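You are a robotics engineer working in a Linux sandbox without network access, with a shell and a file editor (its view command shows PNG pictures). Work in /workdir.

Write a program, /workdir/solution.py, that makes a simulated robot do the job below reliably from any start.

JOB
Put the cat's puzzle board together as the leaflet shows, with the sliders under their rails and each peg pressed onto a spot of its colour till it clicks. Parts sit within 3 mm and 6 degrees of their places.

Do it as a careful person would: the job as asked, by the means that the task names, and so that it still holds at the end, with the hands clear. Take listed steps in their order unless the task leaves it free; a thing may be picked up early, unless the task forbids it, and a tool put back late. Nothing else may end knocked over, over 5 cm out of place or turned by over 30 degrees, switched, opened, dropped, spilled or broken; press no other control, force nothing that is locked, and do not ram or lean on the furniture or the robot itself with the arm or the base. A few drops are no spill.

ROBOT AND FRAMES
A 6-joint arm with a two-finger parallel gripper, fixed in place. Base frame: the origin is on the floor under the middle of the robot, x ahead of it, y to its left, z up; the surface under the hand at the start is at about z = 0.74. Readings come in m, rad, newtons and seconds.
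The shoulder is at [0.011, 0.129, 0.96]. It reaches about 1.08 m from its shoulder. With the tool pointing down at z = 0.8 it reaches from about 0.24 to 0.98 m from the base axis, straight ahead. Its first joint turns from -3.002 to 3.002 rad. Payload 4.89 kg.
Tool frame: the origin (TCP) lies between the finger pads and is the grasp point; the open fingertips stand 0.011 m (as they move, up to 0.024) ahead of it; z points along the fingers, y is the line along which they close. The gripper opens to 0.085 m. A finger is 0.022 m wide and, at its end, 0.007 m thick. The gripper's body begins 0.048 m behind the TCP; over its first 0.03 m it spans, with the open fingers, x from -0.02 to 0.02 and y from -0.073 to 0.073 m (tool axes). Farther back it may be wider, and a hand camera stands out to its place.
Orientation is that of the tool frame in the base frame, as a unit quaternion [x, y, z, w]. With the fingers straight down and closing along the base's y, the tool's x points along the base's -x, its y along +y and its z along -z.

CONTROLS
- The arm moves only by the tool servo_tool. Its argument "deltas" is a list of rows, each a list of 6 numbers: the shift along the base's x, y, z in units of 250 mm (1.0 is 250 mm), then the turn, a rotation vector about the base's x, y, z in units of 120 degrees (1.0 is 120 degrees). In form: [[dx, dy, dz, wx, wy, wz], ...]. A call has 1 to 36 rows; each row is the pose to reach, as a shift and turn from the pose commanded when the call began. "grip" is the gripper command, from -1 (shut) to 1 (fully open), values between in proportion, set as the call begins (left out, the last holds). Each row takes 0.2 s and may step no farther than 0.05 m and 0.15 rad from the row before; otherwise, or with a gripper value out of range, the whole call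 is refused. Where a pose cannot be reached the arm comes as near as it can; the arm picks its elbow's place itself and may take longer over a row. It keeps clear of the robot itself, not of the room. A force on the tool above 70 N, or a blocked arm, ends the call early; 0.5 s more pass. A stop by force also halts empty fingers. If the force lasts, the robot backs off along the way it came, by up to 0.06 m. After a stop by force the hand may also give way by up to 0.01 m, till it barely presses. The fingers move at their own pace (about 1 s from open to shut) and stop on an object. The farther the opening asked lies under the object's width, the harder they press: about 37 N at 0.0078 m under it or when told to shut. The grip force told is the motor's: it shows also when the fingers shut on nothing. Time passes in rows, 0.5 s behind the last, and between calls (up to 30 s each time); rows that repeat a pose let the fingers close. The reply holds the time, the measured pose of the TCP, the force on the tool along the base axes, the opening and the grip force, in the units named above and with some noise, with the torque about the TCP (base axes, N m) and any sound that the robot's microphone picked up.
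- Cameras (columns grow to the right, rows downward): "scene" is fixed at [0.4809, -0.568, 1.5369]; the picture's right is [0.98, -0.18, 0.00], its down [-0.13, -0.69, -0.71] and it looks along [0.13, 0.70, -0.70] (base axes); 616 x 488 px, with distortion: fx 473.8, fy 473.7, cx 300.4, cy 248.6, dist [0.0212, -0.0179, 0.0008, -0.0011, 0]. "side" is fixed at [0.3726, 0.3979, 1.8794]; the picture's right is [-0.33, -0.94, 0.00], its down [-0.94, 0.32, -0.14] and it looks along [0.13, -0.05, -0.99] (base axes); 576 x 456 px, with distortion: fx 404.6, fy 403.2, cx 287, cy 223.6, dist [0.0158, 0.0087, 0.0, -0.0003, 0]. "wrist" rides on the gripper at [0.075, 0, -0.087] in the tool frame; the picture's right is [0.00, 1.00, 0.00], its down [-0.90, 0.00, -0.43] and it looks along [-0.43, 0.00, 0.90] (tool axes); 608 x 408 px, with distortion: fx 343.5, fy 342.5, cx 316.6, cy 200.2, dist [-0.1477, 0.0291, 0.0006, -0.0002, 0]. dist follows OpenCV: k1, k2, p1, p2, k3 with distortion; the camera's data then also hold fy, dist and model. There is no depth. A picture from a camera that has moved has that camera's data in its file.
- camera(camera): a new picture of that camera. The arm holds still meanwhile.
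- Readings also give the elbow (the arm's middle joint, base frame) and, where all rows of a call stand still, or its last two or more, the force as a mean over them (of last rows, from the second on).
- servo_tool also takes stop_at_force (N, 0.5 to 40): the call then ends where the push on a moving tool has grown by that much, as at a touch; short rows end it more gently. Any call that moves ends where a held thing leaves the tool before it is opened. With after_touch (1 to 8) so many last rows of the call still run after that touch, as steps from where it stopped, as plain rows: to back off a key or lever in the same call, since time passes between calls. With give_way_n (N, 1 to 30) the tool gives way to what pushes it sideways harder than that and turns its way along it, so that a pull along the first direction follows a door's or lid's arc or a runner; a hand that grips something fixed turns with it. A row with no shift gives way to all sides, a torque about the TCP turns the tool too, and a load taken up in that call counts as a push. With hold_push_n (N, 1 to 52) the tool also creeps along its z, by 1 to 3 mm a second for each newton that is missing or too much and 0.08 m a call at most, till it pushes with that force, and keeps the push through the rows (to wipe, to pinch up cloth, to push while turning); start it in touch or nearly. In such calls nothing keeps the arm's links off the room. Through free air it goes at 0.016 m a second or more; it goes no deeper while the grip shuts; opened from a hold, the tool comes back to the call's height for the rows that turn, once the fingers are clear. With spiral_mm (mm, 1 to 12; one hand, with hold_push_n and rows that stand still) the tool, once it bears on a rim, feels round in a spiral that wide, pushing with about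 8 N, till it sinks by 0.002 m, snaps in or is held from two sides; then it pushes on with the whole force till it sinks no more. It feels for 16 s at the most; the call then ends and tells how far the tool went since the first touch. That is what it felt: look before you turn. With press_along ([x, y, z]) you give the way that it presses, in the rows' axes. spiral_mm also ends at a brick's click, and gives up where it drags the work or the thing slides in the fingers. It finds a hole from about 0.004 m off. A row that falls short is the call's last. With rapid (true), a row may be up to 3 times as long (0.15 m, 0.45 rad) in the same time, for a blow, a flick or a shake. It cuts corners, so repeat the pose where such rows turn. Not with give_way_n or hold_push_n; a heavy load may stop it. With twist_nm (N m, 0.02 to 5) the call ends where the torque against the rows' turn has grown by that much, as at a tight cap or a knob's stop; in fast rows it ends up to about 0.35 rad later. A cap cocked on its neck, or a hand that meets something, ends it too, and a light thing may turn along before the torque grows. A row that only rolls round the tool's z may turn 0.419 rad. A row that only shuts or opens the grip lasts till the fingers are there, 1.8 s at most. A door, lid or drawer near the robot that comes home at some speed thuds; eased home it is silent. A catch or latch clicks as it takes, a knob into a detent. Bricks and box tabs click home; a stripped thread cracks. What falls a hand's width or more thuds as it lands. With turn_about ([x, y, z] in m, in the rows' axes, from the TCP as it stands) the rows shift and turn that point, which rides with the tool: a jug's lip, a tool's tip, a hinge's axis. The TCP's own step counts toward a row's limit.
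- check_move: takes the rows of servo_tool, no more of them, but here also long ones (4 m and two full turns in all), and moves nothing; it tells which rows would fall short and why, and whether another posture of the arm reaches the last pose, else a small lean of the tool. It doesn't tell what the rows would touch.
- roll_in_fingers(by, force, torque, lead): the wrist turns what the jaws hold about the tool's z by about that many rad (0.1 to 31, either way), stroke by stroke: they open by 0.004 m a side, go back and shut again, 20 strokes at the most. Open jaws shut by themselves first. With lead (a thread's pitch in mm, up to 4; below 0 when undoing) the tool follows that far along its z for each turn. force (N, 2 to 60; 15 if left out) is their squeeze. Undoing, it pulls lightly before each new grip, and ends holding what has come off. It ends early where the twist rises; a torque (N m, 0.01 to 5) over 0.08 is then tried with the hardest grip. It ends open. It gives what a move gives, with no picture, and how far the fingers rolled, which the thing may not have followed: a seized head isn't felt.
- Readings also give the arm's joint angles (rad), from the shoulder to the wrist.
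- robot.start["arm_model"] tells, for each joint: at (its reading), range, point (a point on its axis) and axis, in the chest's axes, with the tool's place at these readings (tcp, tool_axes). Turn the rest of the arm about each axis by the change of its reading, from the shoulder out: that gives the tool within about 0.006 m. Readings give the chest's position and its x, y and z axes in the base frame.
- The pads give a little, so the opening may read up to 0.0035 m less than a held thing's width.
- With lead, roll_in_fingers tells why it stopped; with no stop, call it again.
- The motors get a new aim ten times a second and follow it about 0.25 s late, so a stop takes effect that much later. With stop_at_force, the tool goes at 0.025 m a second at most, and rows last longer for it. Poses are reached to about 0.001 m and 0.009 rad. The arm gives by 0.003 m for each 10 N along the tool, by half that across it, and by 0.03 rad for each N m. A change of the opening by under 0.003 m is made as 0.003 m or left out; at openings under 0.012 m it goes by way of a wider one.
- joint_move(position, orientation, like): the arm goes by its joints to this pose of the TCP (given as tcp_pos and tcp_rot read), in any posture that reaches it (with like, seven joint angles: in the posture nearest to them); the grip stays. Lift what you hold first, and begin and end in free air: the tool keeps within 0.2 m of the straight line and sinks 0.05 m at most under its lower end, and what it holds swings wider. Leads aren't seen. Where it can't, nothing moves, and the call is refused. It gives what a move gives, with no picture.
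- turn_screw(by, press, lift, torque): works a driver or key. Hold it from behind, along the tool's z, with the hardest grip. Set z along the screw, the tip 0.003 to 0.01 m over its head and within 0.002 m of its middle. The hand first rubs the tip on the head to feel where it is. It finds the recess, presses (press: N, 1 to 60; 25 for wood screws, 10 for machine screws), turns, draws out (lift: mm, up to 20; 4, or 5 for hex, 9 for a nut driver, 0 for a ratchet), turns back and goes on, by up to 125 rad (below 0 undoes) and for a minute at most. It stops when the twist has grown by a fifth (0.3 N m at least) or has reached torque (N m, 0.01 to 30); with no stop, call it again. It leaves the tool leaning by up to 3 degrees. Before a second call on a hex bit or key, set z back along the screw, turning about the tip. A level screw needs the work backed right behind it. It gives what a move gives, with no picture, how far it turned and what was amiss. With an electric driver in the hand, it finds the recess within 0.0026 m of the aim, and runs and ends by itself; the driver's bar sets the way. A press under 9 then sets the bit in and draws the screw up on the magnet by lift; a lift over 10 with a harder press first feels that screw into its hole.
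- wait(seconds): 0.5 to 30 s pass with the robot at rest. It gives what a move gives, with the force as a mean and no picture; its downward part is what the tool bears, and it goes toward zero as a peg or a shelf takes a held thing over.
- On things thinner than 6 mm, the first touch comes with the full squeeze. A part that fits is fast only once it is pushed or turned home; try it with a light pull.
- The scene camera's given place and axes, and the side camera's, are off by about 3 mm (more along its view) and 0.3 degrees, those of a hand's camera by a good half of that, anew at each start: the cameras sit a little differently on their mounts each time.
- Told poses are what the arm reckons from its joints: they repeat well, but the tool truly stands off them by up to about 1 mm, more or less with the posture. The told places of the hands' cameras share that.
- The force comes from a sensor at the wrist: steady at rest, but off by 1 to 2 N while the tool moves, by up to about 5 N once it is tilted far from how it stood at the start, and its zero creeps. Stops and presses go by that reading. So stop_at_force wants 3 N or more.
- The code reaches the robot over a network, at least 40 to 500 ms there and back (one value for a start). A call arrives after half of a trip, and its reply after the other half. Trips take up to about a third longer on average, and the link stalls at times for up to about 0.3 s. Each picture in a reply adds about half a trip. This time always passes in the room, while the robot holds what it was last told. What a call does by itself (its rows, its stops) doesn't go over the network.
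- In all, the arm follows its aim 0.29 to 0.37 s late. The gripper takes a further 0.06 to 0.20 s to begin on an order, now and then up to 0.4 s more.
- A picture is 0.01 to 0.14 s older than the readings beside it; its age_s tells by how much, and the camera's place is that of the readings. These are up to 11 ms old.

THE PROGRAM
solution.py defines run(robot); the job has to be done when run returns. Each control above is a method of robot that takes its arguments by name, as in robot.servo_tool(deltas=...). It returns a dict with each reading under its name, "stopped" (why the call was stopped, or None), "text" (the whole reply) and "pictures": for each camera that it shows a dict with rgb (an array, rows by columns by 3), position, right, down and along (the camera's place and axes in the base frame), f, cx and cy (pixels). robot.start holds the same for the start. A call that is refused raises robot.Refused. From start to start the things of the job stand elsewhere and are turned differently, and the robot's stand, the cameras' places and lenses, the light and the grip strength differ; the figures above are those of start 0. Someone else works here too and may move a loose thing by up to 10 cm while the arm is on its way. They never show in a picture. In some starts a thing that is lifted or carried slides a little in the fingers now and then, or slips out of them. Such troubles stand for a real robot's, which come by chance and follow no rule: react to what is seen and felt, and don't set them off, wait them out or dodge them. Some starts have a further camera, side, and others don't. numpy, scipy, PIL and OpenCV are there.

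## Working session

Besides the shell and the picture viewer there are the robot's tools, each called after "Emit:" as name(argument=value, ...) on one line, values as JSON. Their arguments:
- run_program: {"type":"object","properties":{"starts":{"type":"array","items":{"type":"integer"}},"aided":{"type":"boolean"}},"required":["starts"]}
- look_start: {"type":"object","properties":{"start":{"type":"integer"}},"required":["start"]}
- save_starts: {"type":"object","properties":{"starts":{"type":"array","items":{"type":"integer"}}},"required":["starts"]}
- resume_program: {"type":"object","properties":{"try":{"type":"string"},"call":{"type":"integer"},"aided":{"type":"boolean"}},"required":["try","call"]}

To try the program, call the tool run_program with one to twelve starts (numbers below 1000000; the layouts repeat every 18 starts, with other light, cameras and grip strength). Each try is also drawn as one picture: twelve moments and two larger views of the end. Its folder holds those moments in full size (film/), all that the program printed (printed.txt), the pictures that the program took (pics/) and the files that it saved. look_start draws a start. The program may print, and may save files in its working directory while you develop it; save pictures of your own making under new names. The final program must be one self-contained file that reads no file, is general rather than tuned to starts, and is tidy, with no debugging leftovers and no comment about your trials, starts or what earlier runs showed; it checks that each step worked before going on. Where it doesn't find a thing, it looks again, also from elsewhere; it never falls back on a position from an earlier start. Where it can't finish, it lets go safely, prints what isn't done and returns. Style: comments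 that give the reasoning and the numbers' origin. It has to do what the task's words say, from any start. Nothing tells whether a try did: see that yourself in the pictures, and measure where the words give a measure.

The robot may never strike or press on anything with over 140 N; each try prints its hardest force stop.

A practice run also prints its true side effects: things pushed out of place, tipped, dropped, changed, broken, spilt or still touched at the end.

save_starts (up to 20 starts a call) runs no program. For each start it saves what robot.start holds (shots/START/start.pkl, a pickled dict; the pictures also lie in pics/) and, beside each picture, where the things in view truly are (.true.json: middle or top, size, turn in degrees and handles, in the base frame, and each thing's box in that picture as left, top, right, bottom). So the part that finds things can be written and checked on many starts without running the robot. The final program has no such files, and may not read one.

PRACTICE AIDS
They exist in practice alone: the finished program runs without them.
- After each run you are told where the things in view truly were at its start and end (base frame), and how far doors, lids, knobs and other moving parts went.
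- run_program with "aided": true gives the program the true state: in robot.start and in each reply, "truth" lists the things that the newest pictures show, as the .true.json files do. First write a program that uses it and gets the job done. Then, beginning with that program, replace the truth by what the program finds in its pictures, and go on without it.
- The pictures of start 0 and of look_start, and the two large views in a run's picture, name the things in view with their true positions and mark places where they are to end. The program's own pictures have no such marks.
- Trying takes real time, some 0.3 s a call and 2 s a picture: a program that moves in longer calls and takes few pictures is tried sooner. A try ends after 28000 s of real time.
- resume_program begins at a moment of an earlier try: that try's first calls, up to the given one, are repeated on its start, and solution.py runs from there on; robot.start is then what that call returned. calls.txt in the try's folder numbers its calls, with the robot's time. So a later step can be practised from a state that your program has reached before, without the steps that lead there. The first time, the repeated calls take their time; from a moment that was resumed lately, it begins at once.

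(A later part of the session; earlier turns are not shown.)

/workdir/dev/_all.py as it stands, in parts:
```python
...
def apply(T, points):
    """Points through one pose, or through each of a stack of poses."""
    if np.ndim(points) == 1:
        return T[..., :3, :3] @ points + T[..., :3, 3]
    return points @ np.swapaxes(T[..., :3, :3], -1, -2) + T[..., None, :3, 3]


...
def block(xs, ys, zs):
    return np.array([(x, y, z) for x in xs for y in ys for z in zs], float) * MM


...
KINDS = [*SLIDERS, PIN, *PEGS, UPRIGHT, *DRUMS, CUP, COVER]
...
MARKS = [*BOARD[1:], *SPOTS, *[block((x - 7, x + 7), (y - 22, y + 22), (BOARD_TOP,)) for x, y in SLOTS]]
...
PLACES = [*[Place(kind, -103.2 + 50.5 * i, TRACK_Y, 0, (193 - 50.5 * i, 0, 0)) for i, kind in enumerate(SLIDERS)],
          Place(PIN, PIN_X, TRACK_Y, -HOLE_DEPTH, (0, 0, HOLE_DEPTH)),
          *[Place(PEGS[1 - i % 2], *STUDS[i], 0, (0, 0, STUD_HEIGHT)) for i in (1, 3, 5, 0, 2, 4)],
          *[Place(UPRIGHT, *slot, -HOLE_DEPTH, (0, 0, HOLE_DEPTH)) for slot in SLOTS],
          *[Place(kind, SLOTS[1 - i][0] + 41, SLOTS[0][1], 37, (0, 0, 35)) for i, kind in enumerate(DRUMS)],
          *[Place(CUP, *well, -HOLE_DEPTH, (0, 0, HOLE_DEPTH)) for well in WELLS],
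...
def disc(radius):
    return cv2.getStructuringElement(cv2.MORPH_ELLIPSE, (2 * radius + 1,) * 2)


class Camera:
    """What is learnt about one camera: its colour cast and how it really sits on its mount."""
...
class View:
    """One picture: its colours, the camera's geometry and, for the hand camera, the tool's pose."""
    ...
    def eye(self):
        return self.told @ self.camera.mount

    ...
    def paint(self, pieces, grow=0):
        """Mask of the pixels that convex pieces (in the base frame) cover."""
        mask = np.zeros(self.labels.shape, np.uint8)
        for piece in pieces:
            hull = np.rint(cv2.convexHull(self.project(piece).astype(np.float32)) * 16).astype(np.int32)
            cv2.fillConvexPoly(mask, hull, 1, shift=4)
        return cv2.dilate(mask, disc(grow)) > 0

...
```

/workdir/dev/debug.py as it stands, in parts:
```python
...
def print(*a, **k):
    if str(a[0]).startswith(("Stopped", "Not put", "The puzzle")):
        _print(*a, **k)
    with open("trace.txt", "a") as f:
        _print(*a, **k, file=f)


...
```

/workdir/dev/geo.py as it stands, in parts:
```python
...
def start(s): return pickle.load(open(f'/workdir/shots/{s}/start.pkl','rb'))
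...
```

```bash
cd /workdir/dev; cat > pix.py <<'EOF'
"""Collects labelled pixels from the survey pictures of all runs (parts' poses from a traced run of the same layout)."""
from lib import *
import json
def load(p):
    j=json.load(open(p[:-4]+'.json')); j['rgb']=np.array(Image.open(p).convert('RGB')); return j
def wrists(d): return sorted(glob.glob(d+'/pics/*_wrist.png'),key=lambda p:int(p.split('/')[-1].split('_')[0]))
def layouts():
    L={}
    for d in sorted(glob.glob('/workdir/runs/0*_start*')):
        if not os.path.exists(d+'/log.pkl') or int(d.split('/')[-1][:3]) not in (9,10,15,23): continue
        log=pickle.load(open(d+'/log.pkl','rb'))
        if len(log)<10 or len(log[9]['parts'])!=19+0 and len(log[9]['parts'])!=sum(1 for _ in PLACES): continue
        L[int(d.split('start')[1])%18]=log[9]
    return L
def runs():
    R={}
    for d in sorted(glob.glob('/workdir/runs/0*_start*')):
        if len(wrists(d))>=10 and int(d.split('/')[-1][:3]) not in (11,12,13,14,16,17,18,19,20) and int(d.split('/')[-1][:3])>=9: R[int(d.split('start')[1])]=d
    return R
if __name__=='__main__':
    L=layouts(); print(sorted(L), len(PLACES)); out={}
    for s,d in runs().items():
        if s%18 not in L: continue
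        e=L[s%18]; cam=Camera(); rows=[]
        for k,p in enumerate(wrists(d)[1:10]):
            v=View(load(p),cam,0.085); truth=np.zeros(v.labels.shape,np.uint8)
            items=[(np.linalg.norm(T[:3,3]-v.eye[:3,3]),[apply(T,q) for q in KINDS[i].pieces],KINDS[i].colours[0]) for i,T,_ in e['parts']]
            truth[v.paint([apply(e['board'],block((-158,158),(-98,98),(24,)))])]=WOOD
            truth[v.paint([apply(e['board'],q) for q in MARKS],grow=2)]=0
            for _,pcs,c in sorted(items,key=lambda t:-t[0]):
                truth[v.paint(pcs,grow=3)]=0; truth[cv2.erode(v.paint(pcs).astype(np.uint8),disc(3))>0]=c
            truth[cv2.erode((v.labels==BENCH).astype(np.uint8),disc(3))>0]=BENCH
            truth[v.fingers]=0
            for c in range(1,15):
                px=v.rgb[truth==c]
                if len(px):
                    px=px[np.random.default_rng(0).permutation(len(px))[:(150 if c<3 else 1+len(px)//6)]]
                    rows.append(np.c_[px,np.full(len(px),c),np.full(len(px),k),np.tile(cam.cast,(len(px),1))])
        out[s]=np.vstack(rows).astype(np.float32)
    pickle.dump(out,open('pix.pkl','wb')); print(len(out))
EOF
python pix.py; cat > t32.py <<'EOF'
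from lib import *
P=pickle.load(open('pix.pkl','rb'))
for s,a in sorted(P.items(),key=lambda kv:np.median(kv[1][:,7])):
    L=np.log(a[:,:3]+6); h=np.c_[L[:,0]-L[:,1],L[:,2]-L[:,1]]-a[:,5:7]
    f=lambda c,q=50:'%5.2f,%5.2f'%tuple(np.percentile(h[a[:,3]==c],q,axis=0)) if (a[:,3]==c).any() else ' '*11
    print('%6d %.2f'%(s,np.median(a[:,7])),'wood',f(WOOD),'yel',f(YELLOW),'y90',f(YELLOW,90),'or',f(ORANGE),'teal',f(TEAL),'red',f(RED),'woodrgb',np.median(a[a[:,3]==WOOD,:3],0).round())
EOF
python t32.py
```

```text
[0, 1, 2, 3, 4, 5, 6, 7, 8, 9, 10, 11, 12, 13, 14, 16, 17] 19
53
   104 4.65 wood  0.37,-0.11 yel  0.38,-1.07 y90  0.41,-0.90 or  0.78,-0.83 teal -1.13, 0.12 red  1.59, 0.13 woodrgb [171. 160. 132.]
    43 4.66 wood  0.35,-0.11 yel  0.35,-1.08 y90  0.41,-0.94 or  0.81,-0.93 teal -1.09, 0.15 red  1.38, 0.15 woodrgb [195. 172. 125.]
612022 4.71 wood  0.34,-0.08 yel  0.35,-1.13 y90  0.41,-0.82 or  0.73,-0.82 teal -1.04, 0.13 red  1.42, 0.13 woodrgb [190. 170. 136.]
    17 4.72 wood  0.35,-0.10 yel  0.36,-1.04 y90  0.43,-0.91 or  0.79,-0.88 teal -1.07, 0.12 red  1.43, 0.15 woodrgb [198. 182. 151.]
   100 4.73 wood  0.35,-0.10 yel  0.35,-1.07 y90  0.44,-0.81 or  0.73,-0.82 teal -1.09, 0.13 red  1.46, 0.13 woodrgb [196. 176. 136.]
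     4 4.73 wood  0.29,-0.08 yel  0.30,-1.20 y90  0.39,-0.97 or  0.69,-0.90 teal -1.08, 0.15 red  1.41, 0.13 woodrgb [200. 184. 140.]
    35 4.74 wood  0.32,-0.06 yel  0.33,-1.01 y90  0.38,-0.82 or  0.74,-0.89 teal -1.06, 0.13 red  1.35, 0.14 woodrgb [189. 174. 140.]
 40020 4.75 wood  0.33,-0.09 yel  0.34,-1.10 y90  0.44,-0.92 or  0.72,-0.87 teal -1.03, 0.16 red  1.39, 0.13 woodrgb [201. 182. 133.]
   114 4.76 wood  0.35,-0.10 yel  0.36,-1.07 y90  0.46,-0.88 or  0.75,-0.85 teal -1.04, 0.14 red  1.43, 0.14 woodrgb [198. 183. 144.]
    34 4.76 wood  0.27,-0.05 yel  0.28,-1.05 y90  0.37,-0.86 or  0.64,-0.87 teal -1.04, 0.14 red  1.31, 0.12 woodrgb [197. 178. 134.]
    28 4.78 wood  0.31,-0.06 yel  0.31,-1.02 y90  0.39,-0.77 or  0.66,-0.82 teal -1.07, 0.13 red  1.39, 0.12 woodrgb [188. 175. 147.]
    10 4.78 wood  0.33,-0.09 yel  0.34,-1.04 y90  0.42,-0.86 or  0.71,-0.81 teal -1.05, 0.13 red  1.49, 0.12 woodrgb [208. 185. 147.]
    26 4.79 wood  0.34,-0.10 yel  0.34,-0.99 y90  0.37,-0.85 or  0.72,-0.85 teal -1.13, 0.14 red  1.35, 0.15 woodrgb [195. 183. 142.]
   110 4.79 wood  0.32,-0.05 yel  0.32,-1.04 y90  0.40,-0.84 or  0.69,-0.88 teal -1.00, 0.15 red  1.37, 0.14 woodrgb [197. 185. 148.]
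    16 4.79 wood  0.29,-0.07 yel  0.30,-1.07 y90  0.37,-0.87 or  0.66,-0.86 teal -1.06, 0.14 red  1.33, 0.14 woodrgb [200. 183. 146.]
    13 4.80 wood  0.34,-0.10 yel  0.35,-1.18 y90  0.46,-0.97 or  0.73,-0.84 teal -1.13, 0.15 red  1.44, 0.13 woodrgb [225. 195. 142.]
    23 4.81 wood  0.31,-0.06 yel  0.32,-1.02 y90  0.41,-0.82 or  0.68,-0.83 teal -1.03, 0.14 red  1.45, 0.11 woodrgb [195. 183. 151.]
    11 4.82 wood  0.29,-0.06 yel  0.30,-0.96 y90  0.39,-0.83 or  0.63,-0.82 teal -1.01, 0.12 red  1.27, 0.16 woodrgb [195. 178. 150.]
   102 4.82 wood  0.30,-0.03 yel  0.30,-0.96 y90  0.36,-0.79 or  0.68,-0.88 teal -1.07, 0.13 red  1.45, 0.10 woodrgb [196. 179. 143.]
   106 4.83 wood  0.28,-0.04 yel  0.28,-1.01 y90  0.37,-0.80 or  0.62,-0.85 teal -1.00, 0.14 red  1.30, 0.12 woodrgb [199. 185. 148.]
     2 4.83 wood  0.31,-0.07 yel  0.32,-1.06 y90  0.42,-0.84 or  0.68,-0.85 teal -1.01, 0.13 red  1.38, 0.14 woodrgb [199. 187. 157.]
   103 4.83 wood  0.33,-0.06 yel  0.34,-1.11 y90  0.41,-0.93 or  0.68,-0.82 teal -1.09, 0.14 red  1.39, 0.13 woodrgb [214. 195. 155.]
    22 4.83 wood  0.30,-0.05 yel  0.31,-1.09 y90  0.37,-0.89 or  0.66,-0.84 teal -1.02, 0.13 red  1.36, 0.12 woodrgb [205. 190. 155.]
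   117 4.84 wood  0.32,-0.08 yel  0.31,-1.01 y90  0.39,-0.81 or  0.69,-0.80 teal -1.01, 0.14 red  1.55, 0.06 woodrgb [213. 196. 150.]
   111 4.85 wood  0.33,-0.07 yel  0.34,-0.97 y90  0.41,-0.85 or  0.78,-0.86 teal -1.04, 0.11 red  1.51, 0.12 woodrgb [208. 193. 163.]
     1 4.85 wood  0.32,-0.09 yel  0.35,-1.31 y90  0.42,-1.08 or  0.70,-0.83 teal -1.06, 0.13 red  1.34, 0.15 woodrgb [209. 190. 150.]
    32 4.86 wood  0.33,-0.07 yel  0.33,-1.00 y90  0.38,-0.80 or  0.62,-0.79 teal -1.00, 0.11 red  1.42, 0.12 woodrgb [197. 186. 161.]
   113 4.87 wood  0.30,-0.06 yel  0.31,-1.02 y90  0.41,-0.81 or  0.67,-0.84 teal -1.03, 0.14 red  1.43, 0.11 woodrgb [207. 190. 159.]
   112 4.88 wood  0.30,-0.05 yel  0.31,-1.09 y90  0.37,-0.87 or  0.64,-0.85 teal -1.04, 0.14 red  1.37, 0.12 woodrgb [203. 197. 166.]
  2018 4.89 wood  0.25,-0.02 yel  0.25,-0.98 y90  0.37,-0.71 or  0.53,-0.84 teal -0.94, 0.13 red  1.23, 0.11 woodrgb [190. 178. 151.]
   115 4.90 wood  0.30,-0.06 yel  0.30,-0.93 y90  0.34,-0.74 or  0.65,-0.86 teal -1.01, 0.13 red  1.25, 0.15 woodrgb [213. 193. 155.]
   109 4.90 wood  0.34,-0.07 yel  0.36,-1.26 y90  0.43,-1.05 or  0.69,-0.83 teal -1.04, 0.13 red  1.30, 0.15 woodrgb [223. 198. 152.]
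    18 4.90 wood  0.29,-0.05 yel  0.29,-1.09 y90  0.34,-0.90 or  0.67,-0.85 teal -1.01, 0.13 red  1.31, 0.13 woodrgb [216. 197. 159.]
     9 4.91 wood  0.25,-0.06 yel  0.26,-1.06 y90  0.35,-0.88 or  0.62,-0.82 teal -1.02, 0.14 red  1.54, 0.07 woodrgb [211. 200. 162.]
    36 4.92 wood  0.27,-0.04 yel  0.27,-1.00 y90  0.31,-0.72 or  0.60,-0.83 teal -0.98, 0.13 red  1.26, 0.12 woodrgb [210. 191. 157.]
   101 4.92 wood  0.30,-0.06 yel  0.31,-0.97 y90  0.38,-0.79 or  0.62,-0.82 teal -0.99, 0.14 red  1.26, 0.15 woodrgb [224. 204. 161.]
     8 4.93 wood  0.24,-0.04 yel  0.24,-0.95 y90  0.27,-0.76 or  0.56,-0.85 teal -1.04, 0.15 red  1.22, 0.12 woodrgb [218. 200. 146.]
   108 4.95 wood  0.31,-0.05 yel  0.31,-0.97 y90  0.34,-0.74 or  0.64,-0.82 teal -0.99, 0.10 red  1.33, 0.12 woodrgb [214. 202. 171.]
    27 4.96 wood  0.26,-0.03 yel  0.27,-0.94 y90  0.33,-0.65 or  0.55,-0.76 teal -0.95, 0.13 red  1.45, 0.06 woodrgb [219. 206. 171.]
  3019 4.96 wood  0.33,-0.08 yel  0.34,-1.10 y90  0.42,-0.89 or  0.67,-0.81 teal -1.08, 0.13 red  1.39, 0.14 woodrgb [242. 225. 187.]
723023 4.97 wood  0.25, 0.01 yel  0.25,-0.88 y90  0.28,-0.58 or  0.54,-0.84 teal -0.92, 0.14 red  1.17, 0.08 woodrgb [216. 200. 162.]
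     5 4.99 wood  0.29,-0.03 yel  0.29,-0.88 y90  0.36,-0.53 or  0.57,-0.80 teal -0.94, 0.12 red  1.26, 0.09 woodrgb [216. 202. 170.]
    12 4.99 wood  0.26,-0.04 yel  0.26,-1.02 y90  0.35,-0.87 or  0.67,-0.91 teal -1.05, 0.15 red  1.44, 0.10 woodrgb [239. 220. 165.]
    24 5.00 wood  0.28,-0.03 yel  0.28,-0.92 y90  0.35,-0.71 or  0.57,-0.81 teal -0.92, 0.12 red  1.21, 0.12 woodrgb [220. 200. 166.]
     0 5.00 wood  0.33,-0.07 yel  0.33,-1.01 y90  0.36,-0.84 or  0.72,-0.80 teal -1.01, 0.10 red  1.35, 0.14 woodrgb [234. 220. 193.]
     3 5.01 wood  0.25,-0.01 yel  0.26,-0.87 y90  0.31,-0.62 or  0.57,-0.86 teal -0.91, 0.13 red  1.34, 0.08 woodrgb [217. 204. 171.]
 51021 5.02 wood  0.29,-0.05 yel  0.29,-0.94 y90  0.33,-0.82 or  0.61,-0.77 teal -1.00, 0.11 red  1.49, 0.09 woodrgb [221. 210. 184.]
    38 5.03 wood  0.27,-0.04 yel  0.28,-0.96 y90  0.37,-0.76 or  0.56,-0.81 teal -0.94, 0.10 red  1.24, 0.13 woodrgb [220. 209. 185.]
    14 5.04 wood  0.28,-0.02 yel  0.27,-0.94 y90  0.30,-0.74 or  0.54,-0.76 teal -1.00, 0.11 red  1.33, 0.08 woodrgb [212. 207. 181.]
     6 5.05 wood  0.28,-0.03 yel  0.28,-0.92 y90  0.37,-0.72 or  0.55,-0.79 teal -0.92, 0.11 red  1.19, 0.12 woodrgb [216. 201. 173.]
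     7 5.05 wood  0.25,-0.03 yel  0.25,-0.94 y90  0.29,-0.69 or  0.60,-0.89 teal -0.99, 0.14 red  1.17, 0.13 woodrgb [230. 217. 179.]
   107 5.06 wood  0.30,-0.03 yel  0.30,-0.87 y90  0.34,-0.72 or  0.60,-0.83 teal -0.95, 0.11 red  1.21, 0.12 woodrgb [232. 218. 192.]
   116 5.14 wood  0.19, 0.00 yel  0.19,-0.55 y90  0.21,-0.31 or  0.36,-0.56 teal -0.91, 0.09 red  0.96, 0.07 woodrgb [222. 211. 186.]
```

Emit:
save_starts(starts=[116,104,222,223,224,225,226,227,228,229,230,231,232,233,234,235,236,237,238,239])

```text
shots/116: start.pkl, pics/000_scene.true.json, pics/000_wrist.true.json, pics/000_side.true.json
shots/104: start.pkl, pics/000_scene.true.json, pics/000_wrist.true.json, pics/000_side.true.json
shots/222: start.pkl, pics/000_scene.true.json, pics/000_wrist.true.json, pics/000_side.true.json
shots/223: start.pkl, pics/000_scene.true.json, pics/000_wrist.true.json, pics/000_side.true.json
shots/224: start.pkl, pics/000_scene.true.json, pics/000_wrist.true.json, pics/000_side.true.json
shots/225: start.pkl, pics/000_scene.true.json, pics/000_wrist.true.json, pics/000_side.true.json
shots/226: start.pkl, pics/000_scene.true.json, pics/000_wrist.true.json, pics/000_side.true.json
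shots/227: start.pkl, pics/000_scene.true.json, pics/000_wrist.true.json, pics/000_side.true.json
shots/228: start.pkl, pics/000_scene.true.json, pics/000_wrist.true.json, pics/000_side.true.json
shots/229: start.pkl, pics/000_scene.true.json, pics/000_wrist.true.json, pics/000_side.true.json
shots/230: start.pkl, pics/000_scene.true.json, pics/000_wrist.true.json, pics/000_side.true.json
shots/231: start.pkl, pics/000_scene.true.json, pics/000_wrist.true.json, pics/000_side.true.json
shots/232: start.pkl, pics/000_scene.true.json, pics/000_wrist.true.json, pics/000_side.true.json
shots/233: start.pkl, pics/000_scene.true.json, pics/000_wrist.true.json, pics/000_side.true.json
shots/234: start.pkl, pics/000_scene.true.json, pics/000_wrist.true.json, pics/000_side.true.json
shots/235: start.pkl, pics/000_scene.true.json, pics/000_wrist.true.json, pics/000_side.true.json
shots/236: start.pkl, pics/000_scene.true.json, pics/000_wrist.true.json, pics/000_side.true.json
shots/237: start.pkl, pics/000_scene.true.json, pics/000_wrist.true.json, pics/000_side.true.json
shots/238: start.pkl, pics/000_scene.true.json, pics/000_wrist.true.json, pics/000_side.true.json
shots/239: start.pkl, pics/000_scene.true.json, pics/000_wrist.true.json, pics/000_side.true.json
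```

Emit:
save_starts(starts=[240,241,242,243,244,245,246,247,248,249,250,251,252,253,254,255,256,257,258,259])

```text
shots/240: start.pkl, pics/000_scene.true.json, pics/000_wrist.true.json, pics/000_side.true.json
shots/241: start.pkl, pics/000_scene.true.json, pics/000_wrist.true.json, pics/000_side.true.json
shots/242: start.pkl, pics/000_scene.true.json, pics/000_wrist.true.json, pics/000_side.true.json
shots/243: start.pkl, pics/000_scene.true.json, pics/000_wrist.true.json, pics/000_side.true.json
shots/244: start.pkl, pics/000_scene.true.json, pics/000_wrist.true.json, pics/000_side.true.json
shots/245: start.pkl, pics/000_scene.true.json, pics/000_wrist.true.json, pics/000_side.true.json
shots/246: start.pkl, pics/000_scene.true.json, pics/000_wrist.true.json, pics/000_side.true.json
shots/247: start.pkl, pics/000_scene.true.json, pics/000_wrist.true.json, pics/000_side.true.json
shots/248: start.pkl, pics/000_scene.true.json, pics/000_wrist.true.json, pics/000_side.true.json
shots/249: start.pkl, pics/000_scene.true.json, pics/000_wrist.true.json, pics/000_side.true.json
shots/250: start.pkl, pics/000_scene.true.json, pics/000_wrist.true.json, pics/000_side.true.json
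shots/251: start.pkl, pics/000_scene.true.json, pics/000_wrist.true.json, pics/000_side.true.json
shots/252: start.pkl, pics/000_scene.true.json, pics/000_wrist.true.json, pics/000_side.true.json
shots/253: start.pkl, pics/000_scene.true.json, pics/000_wrist.true.json, pics/000_side.true.json
shots/254: start.pkl, pics/000_scene.true.json, pics/000_wrist.true.json, pics/000_side.true.json
shots/255: start.pkl, pics/000_scene.true.json, pics/000_wrist.true.json, pics/000_side.true.json
shots/256: start.pkl, pics/000_scene.true.json, pics/000_wrist.true.json, pics/000_side.true.json
shots/257: start.pkl, pics/000_scene.true.json, pics/000_wrist.true.json, pics/000_side.true.json
shots/258: start.pkl, pics/000_scene.true.json, pics/000_wrist.true.json, pics/000_side.true.json
shots/259: start.pkl, pics/000_scene.true.json, pics/000_wrist.true.json, pics/000_side.true.json
```

Emit:
save_starts(starts=[260,261,262,263,264,265,266,267,268,269,270,271,272,273,274,275,276,277,278,279])

```text
shots/260: start.pkl, pics/000_scene.true.json, pics/000_wrist.true.json, pics/000_side.true.json
shots/261: start.pkl, pics/000_scene.true.json, pics/000_wrist.true.json, pics/000_side.true.json
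shots/262: start.pkl, pics/000_scene.true.json, pics/000_wrist.true.json, pics/000_side.true.json
shots/263: start.pkl, pics/000_scene.true.json, pics/000_wrist.true.json, pics/000_side.true.json
shots/264: start.pkl, pics/000_scene.true.json, pics/000_wrist.true.json, pics/000_side.true.json
shots/265: start.pkl, pics/000_scene.true.json, pics/000_wrist.true.json, pics/000_side.true.json
shots/266: start.pkl, pics/000_scene.true.json, pics/000_wrist.true.json, pics/000_side.true.json
shots/267: start.pkl, pics/000_scene.true.json, pics/000_wrist.true.json, pics/000_side.true.json
shots/268: start.pkl, pics/000_scene.true.json, pics/000_wrist.true.json, pics/000_side.true.json
shots/269: start.pkl, pics/000_scene.true.json, pics/000_wrist.true.json, pics/000_side.true.json
shots/270: start.pkl, pics/000_scene.true.json, pics/000_wrist.true.json, pics/000_side.true.json
shots/271: start.pkl, pics/000_scene.true.json, pics/000_wrist.true.json, pics/000_side.true.json
shots/272: start.pkl, pics/000_scene.true.json, pics/000_wrist.true.json, pics/000_side.true.json
shots/273: start.pkl, pics/000_scene.true.json, pics/000_wrist.true.json, pics/000_side.true.json
shots/274: start.pkl, pics/000_scene.true.json, pics/000_wrist.true.json, pics/000_side.true.json
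shots/275: start.pkl, pics/000_scene.true.json, pics/000_wrist.true.json, pics/000_side.true.json
shots/276: start.pkl, pics/000_scene.true.json, pics/000_wrist.true.json, pics/000_side.true.json
shots/277: start.pkl, pics/000_scene.true.json, pics/000_wrist.true.json, pics/000_side.true.json
shots/278: start.pkl, pics/000_scene.true.json, pics/000_wrist.true.json, pics/000_side.true.json
shots/279: start.pkl, pics/000_scene.true.json, pics/000_wrist.true.json, pics/000_side.true.json
```

Emit:
save_starts(starts=[280,281,282,283,284,285,286,287,288,289,290,291,292,293,294,295,296,297,298,299])

```text
shots/280: start.pkl, pics/000_scene.true.json, pics/000_wrist.true.json, pics/000_side.true.json
shots/281: start.pkl, pics/000_scene.true.json, pics/000_wrist.true.json, pics/000_side.true.json
shots/282: start.pkl, pics/000_scene.true.json, pics/000_wrist.true.json, pics/000_side.true.json
shots/283: start.pkl, pics/000_scene.true.json, pics/000_wrist.true.json, pics/000_side.true.json
shots/284: start.pkl, pics/000_scene.true.json, pics/000_wrist.true.json, pics/000_side.true.json
shots/285: start.pkl, pics/000_scene.true.json, pics/000_wrist.true.json, pics/000_side.true.json
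shots/286: start.pkl, pics/000_scene.true.json, pics/000_wrist.true.json, pics/000_side.true.json
shots/287: start.pkl, pics/000_scene.true.json, pics/000_wrist.true.json, pics/000_side.true.json
shots/288: start.pkl, pics/000_scene.true.json, pics/000_wrist.true.json, pics/000_side.true.json
shots/289: start.pkl, pics/000_scene.true.json, pics/000_wrist.true.json, pics/000_side.true.json
shots/290: start.pkl, pics/000_scene.true.json, pics/000_wrist.true.json, pics/000_side.true.json
shots/291: start.pkl, pics/000_scene.true.json, pics/000_wrist.true.json, pics/000_side.true.json
shots/292: start.pkl, pics/000_scene.true.json, pics/000_wrist.true.json, pics/000_side.true.json
shots/293: start.pkl, pics/000_scene.true.json, pics/000_wrist.true.json, pics/000_side.true.json
shots/294: start.pkl, pics/000_scene.true.json, pics/000_wrist.true.json, pics/000_side.true.json
shots/295: start.pkl, pics/000_scene.true.json, pics/000_wrist.true.json, pics/000_side.true.json
shots/296: start.pkl, pics/000_scene.true.json, pics/000_wrist.true.json, pics/000_side.true.json
shots/297: start.pkl, pics/000_scene.true.json, pics/000_wrist.true.json, pics/000_side.true.json
shots/298: start.pkl, pics/000_scene.true.json, pics/000_wrist.true.json, pics/000_side.true.json
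shots/299: start.pkl, pics/000_scene.true.json, pics/000_wrist.true.json, pics/000_side.true.json
```

```bash
cd /workdir/dev; cat > t33.py <<'EOF'
from pix import *
L=layouts(); rows=[]
for d in sorted(glob.glob('/workdir/shots/*')):
    s=int(d.split('/')[-1])
    if s%18 not in L: continue
    st=pickle.load(open(d+'/start.pkl','rb')); e=L[s%18]; cam=Camera(); v=View(st['pictures']['scene'],cam)
    m=v.paint([apply(e['board'],block((-150,150),(-25,92),(24,)))])&~v.paint([apply(e['board'],q) for q in MARKS],grow=1)
    Lg=np.log(v.rgb[m]+6); h=np.median(np.c_[Lg[:,0]-Lg[:,1],Lg[:,2]-Lg[:,1],Lg.mean(1)],0)-cam.cast
    rows.append((h[0],s,h,cam.cast))
rows.sort(key=lambda r:r[0]); print(len(rows))
for r in rows[:12]+rows[-8:]: print(r[1],r[1]%18,r[2],r[3])
print(np.percentile([r[0] for r in rows],[5,25,50,75,95]))
EOF
python t33.py
```

```text
112
287 17 [0.218 0.001 0.333] [-0.173 -0.198  5.126]
116 8 [ 0.238 -0.026  0.231] [-0.202 -0.125  5.081]
244 10 [ 0.24  -0.025  0.299] [-0.163 -0.165  4.944]
208 10 [ 0.241 -0.013  0.299] [-0.155 -0.206  5.018]
214 16 [ 0.249 -0.048  0.299] [-0.165 -0.181  4.932]
256 4 [ 0.255 -0.024  0.329] [-0.178 -0.185  4.969]
246 12 [ 0.264 -0.012  0.346] [-0.176 -0.222  4.951]
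269 17 [ 0.264 -0.053  0.391] [-0.126 -0.247  4.907]
202 4 [ 0.266 -0.009  0.314] [-0.205 -0.179  4.911]
200 2 [ 0.267 -0.044  0.385] [-0.13  -0.261  4.841]
250 16 [ 0.269 -0.015  0.338] [-0.185 -0.212  4.937]
3 3 [ 0.277 -0.026  0.359] [-0.217 -0.147  4.916]
215 17 [ 0.378 -0.112  0.499] [-0.267 -0.158  4.589]
276 6 [ 0.38  -0.11   0.491] [-0.245 -0.175  4.661]
253 1 [ 0.382 -0.143  0.451] [-0.225 -0.244  4.578]
278 8 [ 0.387 -0.135  0.449] [-0.277 -0.105  4.713]
210 12 [ 0.394 -0.122  0.477] [-0.316 -0.09   4.642]
270 0 [ 0.394 -0.117  0.472] [-0.325 -0.074  4.667]
104 14 [ 0.413 -0.132  0.48 ] [-0.333 -0.073  4.653]
298 10 [ 0.415 -0.123  0.5  ] [-0.333 -0.146  4.633]
[0.26  0.304 0.332 0.355 0.381]
```

```bash
cd /workdir/dev; wc -l src/*.py; cat build.sh; cat ed.py; cat src/a_geometry.py src/b_shapes.py
```

```text
   90 src/a_geometry.py
  265 src/b_shapes.py
  308 src/c_vision.py
  376 src/d_world.py
  189 src/e_arm.py
  181 src/f_plan.py
  438 src/g_job.py
 1847 total
#!/bin/sh
cd /workdir/dev
if [ "$1" = final ]; then cat src/*.py | grep -v '^ *note(' > ../solution.py; else cat src/*.py debug.py > ../solution.py; fi
python -c "import ast;ast.parse(open('/workdir/solution.py').read())" && wc -l ../solution.py
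def sub(p,a,b,n=1):
    p='/workdir/dev/src/'+p
    s=open(p).read();assert s.count(a)>=1,(p,a[:60]);assert n!=1 or s.count(a)==1,(p,a[:60],s.count(a));open(p,'w').write(s.replace(a,b))
def between(p,a,b,new):
    p='/workdir/dev/src/'+p
    s=open(p).read();i=s.index(a);j=s.index(b,i);open(p,'w').write(s[:i]+new+s[j:])
"""Puts the cat's puzzle board together, in the order of its leaflet.

Every part is known as a solid shape of one colour. The hand camera surveys the table, and the shapes
are fitted to the outlines in its pictures. For each place on the board a planner then picks a part
and a grip, and sets the part down in between where it has to be turned upright. Parts go in by feel,
and each is looked at afterwards. Whatever goes wrong raises Trouble, upon which the robot looks again
and plans anew from what it sees.

Lengths are in m and angles in rad, unless noted; a pose is a 4 x 4 matrix, in the base frame as a rule.
"""

from collections import Counter, namedtuple
from functools import lru_cache
from itertools import product

import cv2
import numpy as np
from scipy.ndimage import distance_transform_edt, label, maximum_filter1d
from scipy.optimize import least_squares
from scipy.spatial import ConvexHull
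from scipy.spatial.transform import Rotation

MM = 0.001
DEG = np.pi / 180
EX, EY, EZ = np.eye(3)
TABLE = 0.74  # height of the table top, given with the task


class Trouble(Exception):
    """A step did not work out; the caller looks again and decides anew."""


# ---------------------------------------------------------------- poses

def unit(v):
    v = np.asarray(v, float)
    return v / np.maximum(np.linalg.norm(v, axis=-1, keepdims=True), 1e-12)


def turn(vector):
    return Rotation.from_rotvec(vector).as_matrix()


def pose(place=(0, 0, 0), axes=np.eye(3)):
    T = np.eye(4)
    T[:3, :3], T[:3, 3] = axes, place
    return T


def inverse(T):
    return pose(-T[:3, :3].T @ T[:3, 3], T[:3, :3].T)


def apply(T, points):
    """Points through one pose, or through each of a stack of poses."""
    if np.ndim(points) == 1:
        return T[..., :3, :3] @ points + T[..., :3, 3]
    return points @ np.swapaxes(T[..., :3, :3], -1, -2) + T[..., None, :3, 3]


def shifted(T, by):
    T = T.copy()
    T[..., :3, 3] += by
    return T


def turned(T, vector, about):
    R = turn(vector)
    return pose(about - R @ about, R) @ T


def turn_between(A, B):
    """Rotation vector, in base axes, that takes pose A's axes to pose B's."""
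    return Rotation.from_matrix(B[:3, :3] @ A[:3, :3].T).as_rotvec()


def swing_to(a, b):
    """Rotation vector of the shortest turn from direction a to direction b."""
    axis = np.cross(a, b)
    if np.linalg.norm(axis) < 1e-9:
        axis = np.cross(a, EX if abs(a[0]) < 0.9 else EY)
    return unit(axis) * np.arccos(np.clip(a @ b, -1, 1))


def blend(A, B, share):
    return pose(A[:3, 3] + share * (B[:3, 3] - A[:3, 3]), turn(share * turn_between(A, B)) @ A[:3, :3])


def heading(angle):
    return np.array([np.cos(angle), np.sin(angle), 0.0])


# ---------------------------------------------------------------- colours
# Colours are told apart by log(red / green) and log(blue / green), counted from the table's own
# green, which takes out the camera's colour cast. Each runs from a pale to a deep end; the ends
# were read off hand-camera pictures. Neutral ones are split by brightness afterwards.

(UNSEEN, BENCH, WOOD, BROWN, WHITE, GREY, BLACK, CLAY,
 RED, YELLOW, BLUE, TEAL, ORANGE, GREEN, PURPLE) = range(15)
HUES = {
    BENCH: ((0.04, 0.03), (-0.20, 0.0)), WHITE: ((0.17, 0.12), (0.26, 0.24)),
    WOOD: ((0.26, 0.0), (0.48, -0.33)), BROWN: ((0.40, 0.10), (0.70, -0.24)),
    CLAY: ((0.88, -0.27), (1.05, -0.40)), RED: ((1.05, 0.14), (2.0, 0.05)),
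    YELLOW: ((0.28, -0.75), (0.45, -2.5)), ORANGE: ((0.58, -0.70), (0.90, -0.95)),
    BLUE: ((-0.18, 0.50), (-0.70, 1.05)), TEAL: ((-0.75, 0.11), (-1.5, 0.13)),
    GREEN: ((-0.28, -0.25), (-0.90, -0.85)), PURPLE: ((0.52, 0.56), (1.0, 1.3))}
HUE_SPAN, HUE_STEP = 2.5, 0.01


def hue_chart():
    """The nearest colour for each cell of a grid over the two log ratios."""
    steps = np.arange(-HUE_SPAN, HUE_SPAN, HUE_STEP) + HUE_STEP / 2
    grid = np.stack(np.meshgrid(steps, steps, indexing="ij"), -1)
    distances = []
    for pale, deep in np.array(list(HUES.values())):
        share = np.clip((grid - pale) @ (deep - pale) / np.sum((deep - pale) ** 2), 0, 1)
        distances.append(np.linalg.norm(grid - pale - share[..., None] * (deep - pale), axis=-1))
    return np.array(list(HUES), np.uint8)[np.argmin(distances, 0)]


HUE_CHART = hue_chart()


# ---------------------------------------------------------------- shapes
# All sizes are in mm and were measured in close-ups by the hand camera. A shape is a union of
# convex pieces, each given by its corners; a part's origin is the middle of its foot, z is up.

def lathe(*profile, sides=32):
    """Round piece from (radius, height) pairs."""
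    a = np.arange(sides) * 2 * np.pi / sides
    return np.vstack([np.c_[r * np.cos(a), r * np.sin(a), np.full(sides, z)] for r, z in profile]) * MM


def block(xs, ys, zs):
    return np.array([(x, y, z) for x in xs for y in ys for z in zs], float) * MM


def slab(xs, outline):
    """Piece that has the same (y, z) outline at both x."""
    return np.array([(x, y, z) for x in xs for y, z in outline], float) * MM


def skin(pieces, gap):
    """Points on the faces of convex pieces, about `gap` apart."""
    points = []
    for piece in pieces:
        for a, b, c in piece[ConvexHull(piece).simplices]:
            n = int(max(np.linalg.norm(b - a), np.linalg.norm(c - a), np.linalg.norm(c - b)) / gap * 1.5) + 1
            i, j = np.triu_indices(n + 1)
            points.append(a + np.outer(i / n, b - a) + np.outer((n - j) / n, c - a))
    points = np.vstack(points)
    return points[np.unique(np.round(points / gap), axis=0, return_index=True)[1]]


def walls(pieces):
    """Per piece the planes (normal, offset) of its faces."""
    planes = [ConvexHull(piece).equations for piece in pieces]
    return [p[np.unique(np.round(p, 4), axis=0, return_index=True)[1]] for p in planes]


def distance_to(planes, points):
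    """Distance of each point from a shape, below 0 inside; it errs on the short side at corners."""
    return np.min([(points @ p[:, :3].T + p[:, 3]).max(-1) for p in planes], 0)


class Kind:
    """What is known of one sort of part.

    rests: turns (axis, degrees) from upright to each way it can lie on a flat top, upright first.
    holds: where the jaws can take it, as a height on its axis and the line along which they close.
    flips: turns about its middle that leave it looking the same; round parts also spin about z.
    squat: whether it falls back on its foot when let go at a slant of 40 degrees.
    """

    def __init__(self, name, colours, pieces, rests, holds, flips=(), spins=False, squat=False):
        self.name, self.colours, self.pieces, self.holds = name, colours, pieces, holds
        self.spins, self.squat = spins, squat
        self.corners = np.vstack(pieces)
        self.height = self.corners[:, 2].max()
        self.middle = EZ * self.height / 2
        self.radius = np.linalg.norm(self.corners - self.middle, axis=1).max()
        self.skin = skin(pieces, 2 * MM)
        self.planes = walls(pieces)
        self.rests = [turn(axis * angle * DEG) for axis, angle in [(EZ, 0), *rests]]
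        self.alike = np.array([turned(pose(axes=turn(EZ * spin * DEG)), flip, self.middle)
                               for flip in [np.zeros(3), *flips] for spin in range(0, 360 if spins else 1, 15)])
        # Probes lie a little inside the skin, so that they show the part's colour from any side.
        # Those of the crown lie on what faces up, where the board's colour isn't reflected.
        spread, top = (points[np.linspace(0, len(points) - 1, 48).astype(int)] for points in
                       (self.skin, self.skin[distance_to(self.planes, self.skin + EZ * 3 * MM) > 1.5 * MM]))
        self.probes = spread + 2 * MM * unit(self.skin.mean(0) - spread)
        self.crown = top + 2 * MM * unit(top.mean(0) - top)
        self.own = np.isin(np.arange(PURPLE + 1), colours)

    def headings(self, axes, degrees):
        """These axes, turned about the vertical in steps, as far as that makes a difference."""
        if self.spins and abs(axes[2, 2]) > 0.99:
            return [axes]
        return [turn(EZ * angle * DEG) @ axes for angle in range(0, 360, degrees)]

    def is_flat(self, T):
        """Whether this pose is one in which it lies on a flat top, as against leaning on something."""
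        return np.max((T @ self.alike)[:, 2, :3] @ np.array(self.rests)[:, 2].T) > np.cos(1.5 * DEG)

    def lying(self, axes, spot):
        """Pose with these axes, the middle over the spot and the lowest corner level with it."""
        T = pose(spot - axes @ self.middle, axes)
        T[2, 3] = spot[2] - (self.corners @ axes[2]).min()
        return T


def slider(colour_name, colour):
    plate = np.vstack([block((-25, 25), (-16, 16), (0, 5.5)), block((-21, 21), (-20, 20), (0, 5.5))])
    holds = [(19, heading(angle * DEG)) for angle in range(0, 180, 15)] + [(3, EX), (3, EY)]
    return Kind(colour_name + " slider", [colour], [plate, lathe((9.6, 5), (9.6, 22.5), (7.5, 25.6))],
                [(EX, 120), (EY, 129), (EX, 180)], holds, flips=[EZ * np.pi], squat=True)


def peg(name, colour, height, lean, holds):
    shape = lathe((11, 0), (11, 12), (8, height - 5), (6.1, height - 2), (3, height), sides=24)
    # Where a lying peg is hard to get at, the jaws may also close on it askew, or on its two ends.
    lying = turn(EY * lean * DEG)
    askew = [(11, heading(angle * DEG) @ lying) for angle in (42, 55, 70, 110, 125, 138)] + [(height / 2, lying[0])]
    return Kind(name, [colour], [shape], [(EY, lean), (EX, 180)], [(z, EY) for z in holds] + askew, spins=True)


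def drum(colour_name, colour):
    pieces = [lathe((19.2, -32.9), (22, -31.3), (22, 31.3), (19.2, 32.9), sides=6),
              lathe((3.3, -39.4), (3.3, 39.4), sides=8)]
    flips = [(Rotation.from_rotvec(EX * k * 60 * DEG) * Rotation.from_rotvec(EZ * j * np.pi)).as_rotvec()
             for k in range(6) for j in range(2)]
    return Kind(colour_name + " drum", [colour], [p[:, [2, 0, 1]] + EZ * 19.05 * MM for p in pieces], [],
                [(19, EY), (19, EX)], flips[1:])


HORN = np.array([(4.7, 70), (4.7, 79), (8.2, 85), (15, 85), (21.8, 75.5), (21.8, 70)])
SLIDERS = [slider("red", RED), slider("yellow", YELLOW), slider("blue", BLUE)]
PIN = Kind("stop pin", [BLACK, GREY], [lathe((8.2, 0), (9, 1.2), (9, 40.8), (7.8, 42))], [(EY, 90)],
           [(36, EY), (28, EY), (21, EY)], flips=[EX * np.pi], spins=True)
PEGS = [peg("teal peg", TEAL, 34, 100, (11.5, 14)), peg("orange peg", ORANGE, 58, 94, (14, 22))]
UPRIGHT = Kind("upright", [BROWN], [block((-6.9, 6.9), (-21.8, 21.8), (0, 70)), slab((-6.9, 6.9), HORN),
                                    slab((-6.9, 6.9), HORN * (-1, 1))], [(EY, 90), (EX, 90)],
               list(product((62, 45), (EX, EY))), flips=[EZ * np.pi])
DRUMS = [drum("purple", PURPLE), drum("green", GREEN)]
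CUP = Kind("cup", [WHITE, GREY], [lathe((22, 0), (23, 1.5), (23, 36))], [(EY, 90), (EX, 180)],
           [(28, EY), (18, EY)], spins=True)
COVER = Kind("cover", [BROWN], [lathe((19, 0), (19, 6)), lathe((25, 6), (25, 9.6)),
                                lathe((9.6, 9), (9.6, 26.7), (7.3, 29.8))], [(EY, 130), (EX, 180)],
             [(22, EY), (8, EY)], spins=True, squat=True)
KINDS = [*SLIDERS, PIN, *PEGS, UPRIGHT, *DRUMS, CUP, COVER]

# The board's origin is the middle of its underside; x runs towards the cup wells and y towards
# the slots for the uprights.
BOARD_TOP = 24
HOLE_DEPTH = 17  # of the slots, the wells and the pin's hole
TRACK_Y, MOUTH_X, PIN_X = -64, 60, 48
STUDS = [(-135 + 37 * i, 2) for i in range(6)]  # orange spots at even i, teal ones at odd i
STUD_HEIGHT = 9
SLOTS = [(-128 + 82 * i, 64) for i in range(3)]
WELLS = [(118, 62), (118, -2)]
RAILS = [block((-156, MOUTH_X), ys, (BOARD_TOP, 35)) for ys in ((-94, -79), (-49, -34))]
BOARD = [block((-160, 160), (-100, 100), (0, BOARD_TOP)), *RAILS, block((-156, -144), (-79, -49), (BOARD_TOP, 32)),
         *[block((x - 3, x + 3), (y - 3, y + 3), (BOARD_TOP, BOARD_TOP + STUD_HEIGHT)) for x, y in STUDS]]
BOARD_SKIN, BOARD_PLANES = skin(BOARD, 2.5 * MM), walls(BOARD)
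RINGS = [*[(well, 23.6) for well in WELLS], ((PIN_X, TRACK_Y), 9.2), *[(stud, 8.75) for stud in STUDS]]  # holes, spots
# What on the board could be taken for a part: the coloured spots, and the dark rails and holes.
SPOTS = [lathe((radius, BOARD_TOP)) + np.r_[centre, 0] * MM for centre, radius in RINGS]
MARKS = [*BOARD[1:], *SPOTS, *[block((x - 7, x + 7), (y - 22, y + 22), (BOARD_TOP,)) for x, y in SLOTS]]


class Place:
    """Where a part belongs. `way` is the shift (mm) from there back to where it enters its hole or track."""

    def __init__(self, kind, x, y, z, way):
        self.kind, self.pose, self.way = kind, pose(np.array([x, y, BOARD_TOP + z]) * MM), np.array(way) * MM


# The leaflet's steps 2 to 11, in their order. Its view from above has the sliders side by side in
# the middle of their track, and the purple drum nearer to the cups.
PLACES = [*[Place(kind, -103.2 + 50.5 * i, TRACK_Y, 0, (193 - 50.5 * i, 0, 0)) for i, kind in enumerate(SLIDERS)],
          Place(PIN, PIN_X, TRACK_Y, -HOLE_DEPTH, (0, 0, HOLE_DEPTH)),
          *[Place(PEGS[1 - i % 2], *STUDS[i], 0, (0, 0, STUD_HEIGHT)) for i in (1, 3, 5, 0, 2, 4)],
          *[Place(UPRIGHT, *slot, -HOLE_DEPTH, (0, 0, HOLE_DEPTH)) for slot in SLOTS],
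          *[Place(kind, SLOTS[1 - i][0] + 41, SLOTS[0][1], 37, (0, 0, 35)) for i, kind in enumerate(DRUMS)],
          *[Place(CUP, *well, -HOLE_DEPTH, (0, 0, HOLE_DEPTH)) for well in WELLS],
          *[Place(COVER, *well, 13, (0, 0, 6)) for well in WELLS]]


def board_edges():
    """Points on the edges in the board's top face, and the ways from the pale wood across them."""
    points, ways = [], []

    def line(a, b, way):
        for p in np.linspace(a, b, int(np.linalg.norm(np.subtract(a, b)) / 4) + 2):
            points.append(p)
            ways.append(way)

    line((-156, 100.1), (156, 100.1), (0, 1))
    line((66, -100.1), (156, -100.1), (0, -1))
    line((160.1, -96), (160.1, 96), (1, 0))
    line((-160.1, -26), (-160.1, 96), (-1, 0))
    for x, y in SLOTS:
        for s in (-1, 1):
            line((x - 4.5, y + 22.2 * s), (x + 4.5, y + 22.2 * s), (0, -s))
            line((x + 7.1 * s, y - 19), (x + 7.1 * s, y + 19), (-s, 0))
    for centre, radius in RINGS:
        for a in np.linspace(0, 2 * np.pi, int(radius * 1.7), endpoint=False):
            points.append(centre + radius * heading(a)[:2])
            ways.append(-heading(a)[:2])
    return np.c_[points, np.full(len(points), BOARD_TOP)] * MM, np.c_[ways, np.zeros(len(ways))]


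BOARD_EDGES, BOARD_EDGE_WAYS = board_edges()
BOARD_RIM = np.any(np.abs(BOARD_EDGES[:, :2]) > np.array([160, 100]) * MM, 1)

# The leaflet is an A3 card that leans back by 30 degrees on a stand; its origin is the middle of
# its lower edge, and x points to its back.
LEAFLET = [np.vstack([block((0, 185), (-210, 210), (0,)), block((149, 160), (-210, 210), (257,))])]
LEAFLET_FACE = [slab((-210, 210), [(0, 1.5), (149, 258)])[:, [1, 0, 2]]]
PAPER = (WHITE, GREY, WOOD)  # in warm light it has the tint of pale wood
LEAFLET_SKIN, LEAFLET_PLANES = skin(LEAFLET, 5 * MM), walls(LEAFLET)


# ---------------------------------------------------------------- the hand

OPEN = 0.085
LENS = np.array([0.075, 0, -0.0868])  # the hand camera in the tool frame, given with the task
LENS_AXES = Rotation.from_matrix(np.array([[0, 1, 0], [-0.9025, 0, -0.4308], [-0.4308, 0, 0.9025]]).T).as_matrix()


def tip_lead(opening):
    """How far the fingertips stand ahead of the TCP: they swing on links 57.5 mm long, which
    gives the task's 11 mm when open and 24 mm when shut."""
    return np.sqrt(0.0575 ** 2 - (opening / 2 - 0.0057) ** 2) - 0.033


@lru_cache(None)
def hand_shape(opening_mm):
    """Convex pieces of the hand in the tool frame (fingers first), and their planes."""
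    h, tip = opening_mm / 2, tip_lead(opening_mm * MM) / MM
    finger = [block((-11, 11), (h, h + 7.5), (tip - 38, tip)),
              slab((-13, 13), [(h + 2, tip - 8), (h + 10.5, tip - 8), (h + 30, tip - 47), (h + 30, tip - 57),
                               (h + 2, tip - 52)]),
              slab((-19.5, 19.5), [(h + 3, tip - 39), (h + 13, tip - 41), (20, -82), (7, -76)]),
              slab((-12, 12), [(h + 31, tip - 46), (h + 20, tip - 50), (25, -85), (68, -93), (67, -60)])]
    body = [block((-30, 30), (-38, 38), (-90, -64)), lathe((42, -300), (42, -84), sides=8),
            block((-15, 15), (-15, 15), (-28, 2)) @ LENS_AXES.T + LENS,
            np.vstack([block((72, 84), (-6, 6), (-112, -100)), block((35,), (-6, 6), (-140, -125))]),
            block((-60, -35), (-22, 22), (-132, -88))]
    pieces = [p * (1, side, 1) for p in finger for side in (1, -1)] + body
    return pieces, walls(pieces)


def hand(opening):
    return hand_shape(int(round(np.clip(opening, 0, OPEN) / MM)))
```

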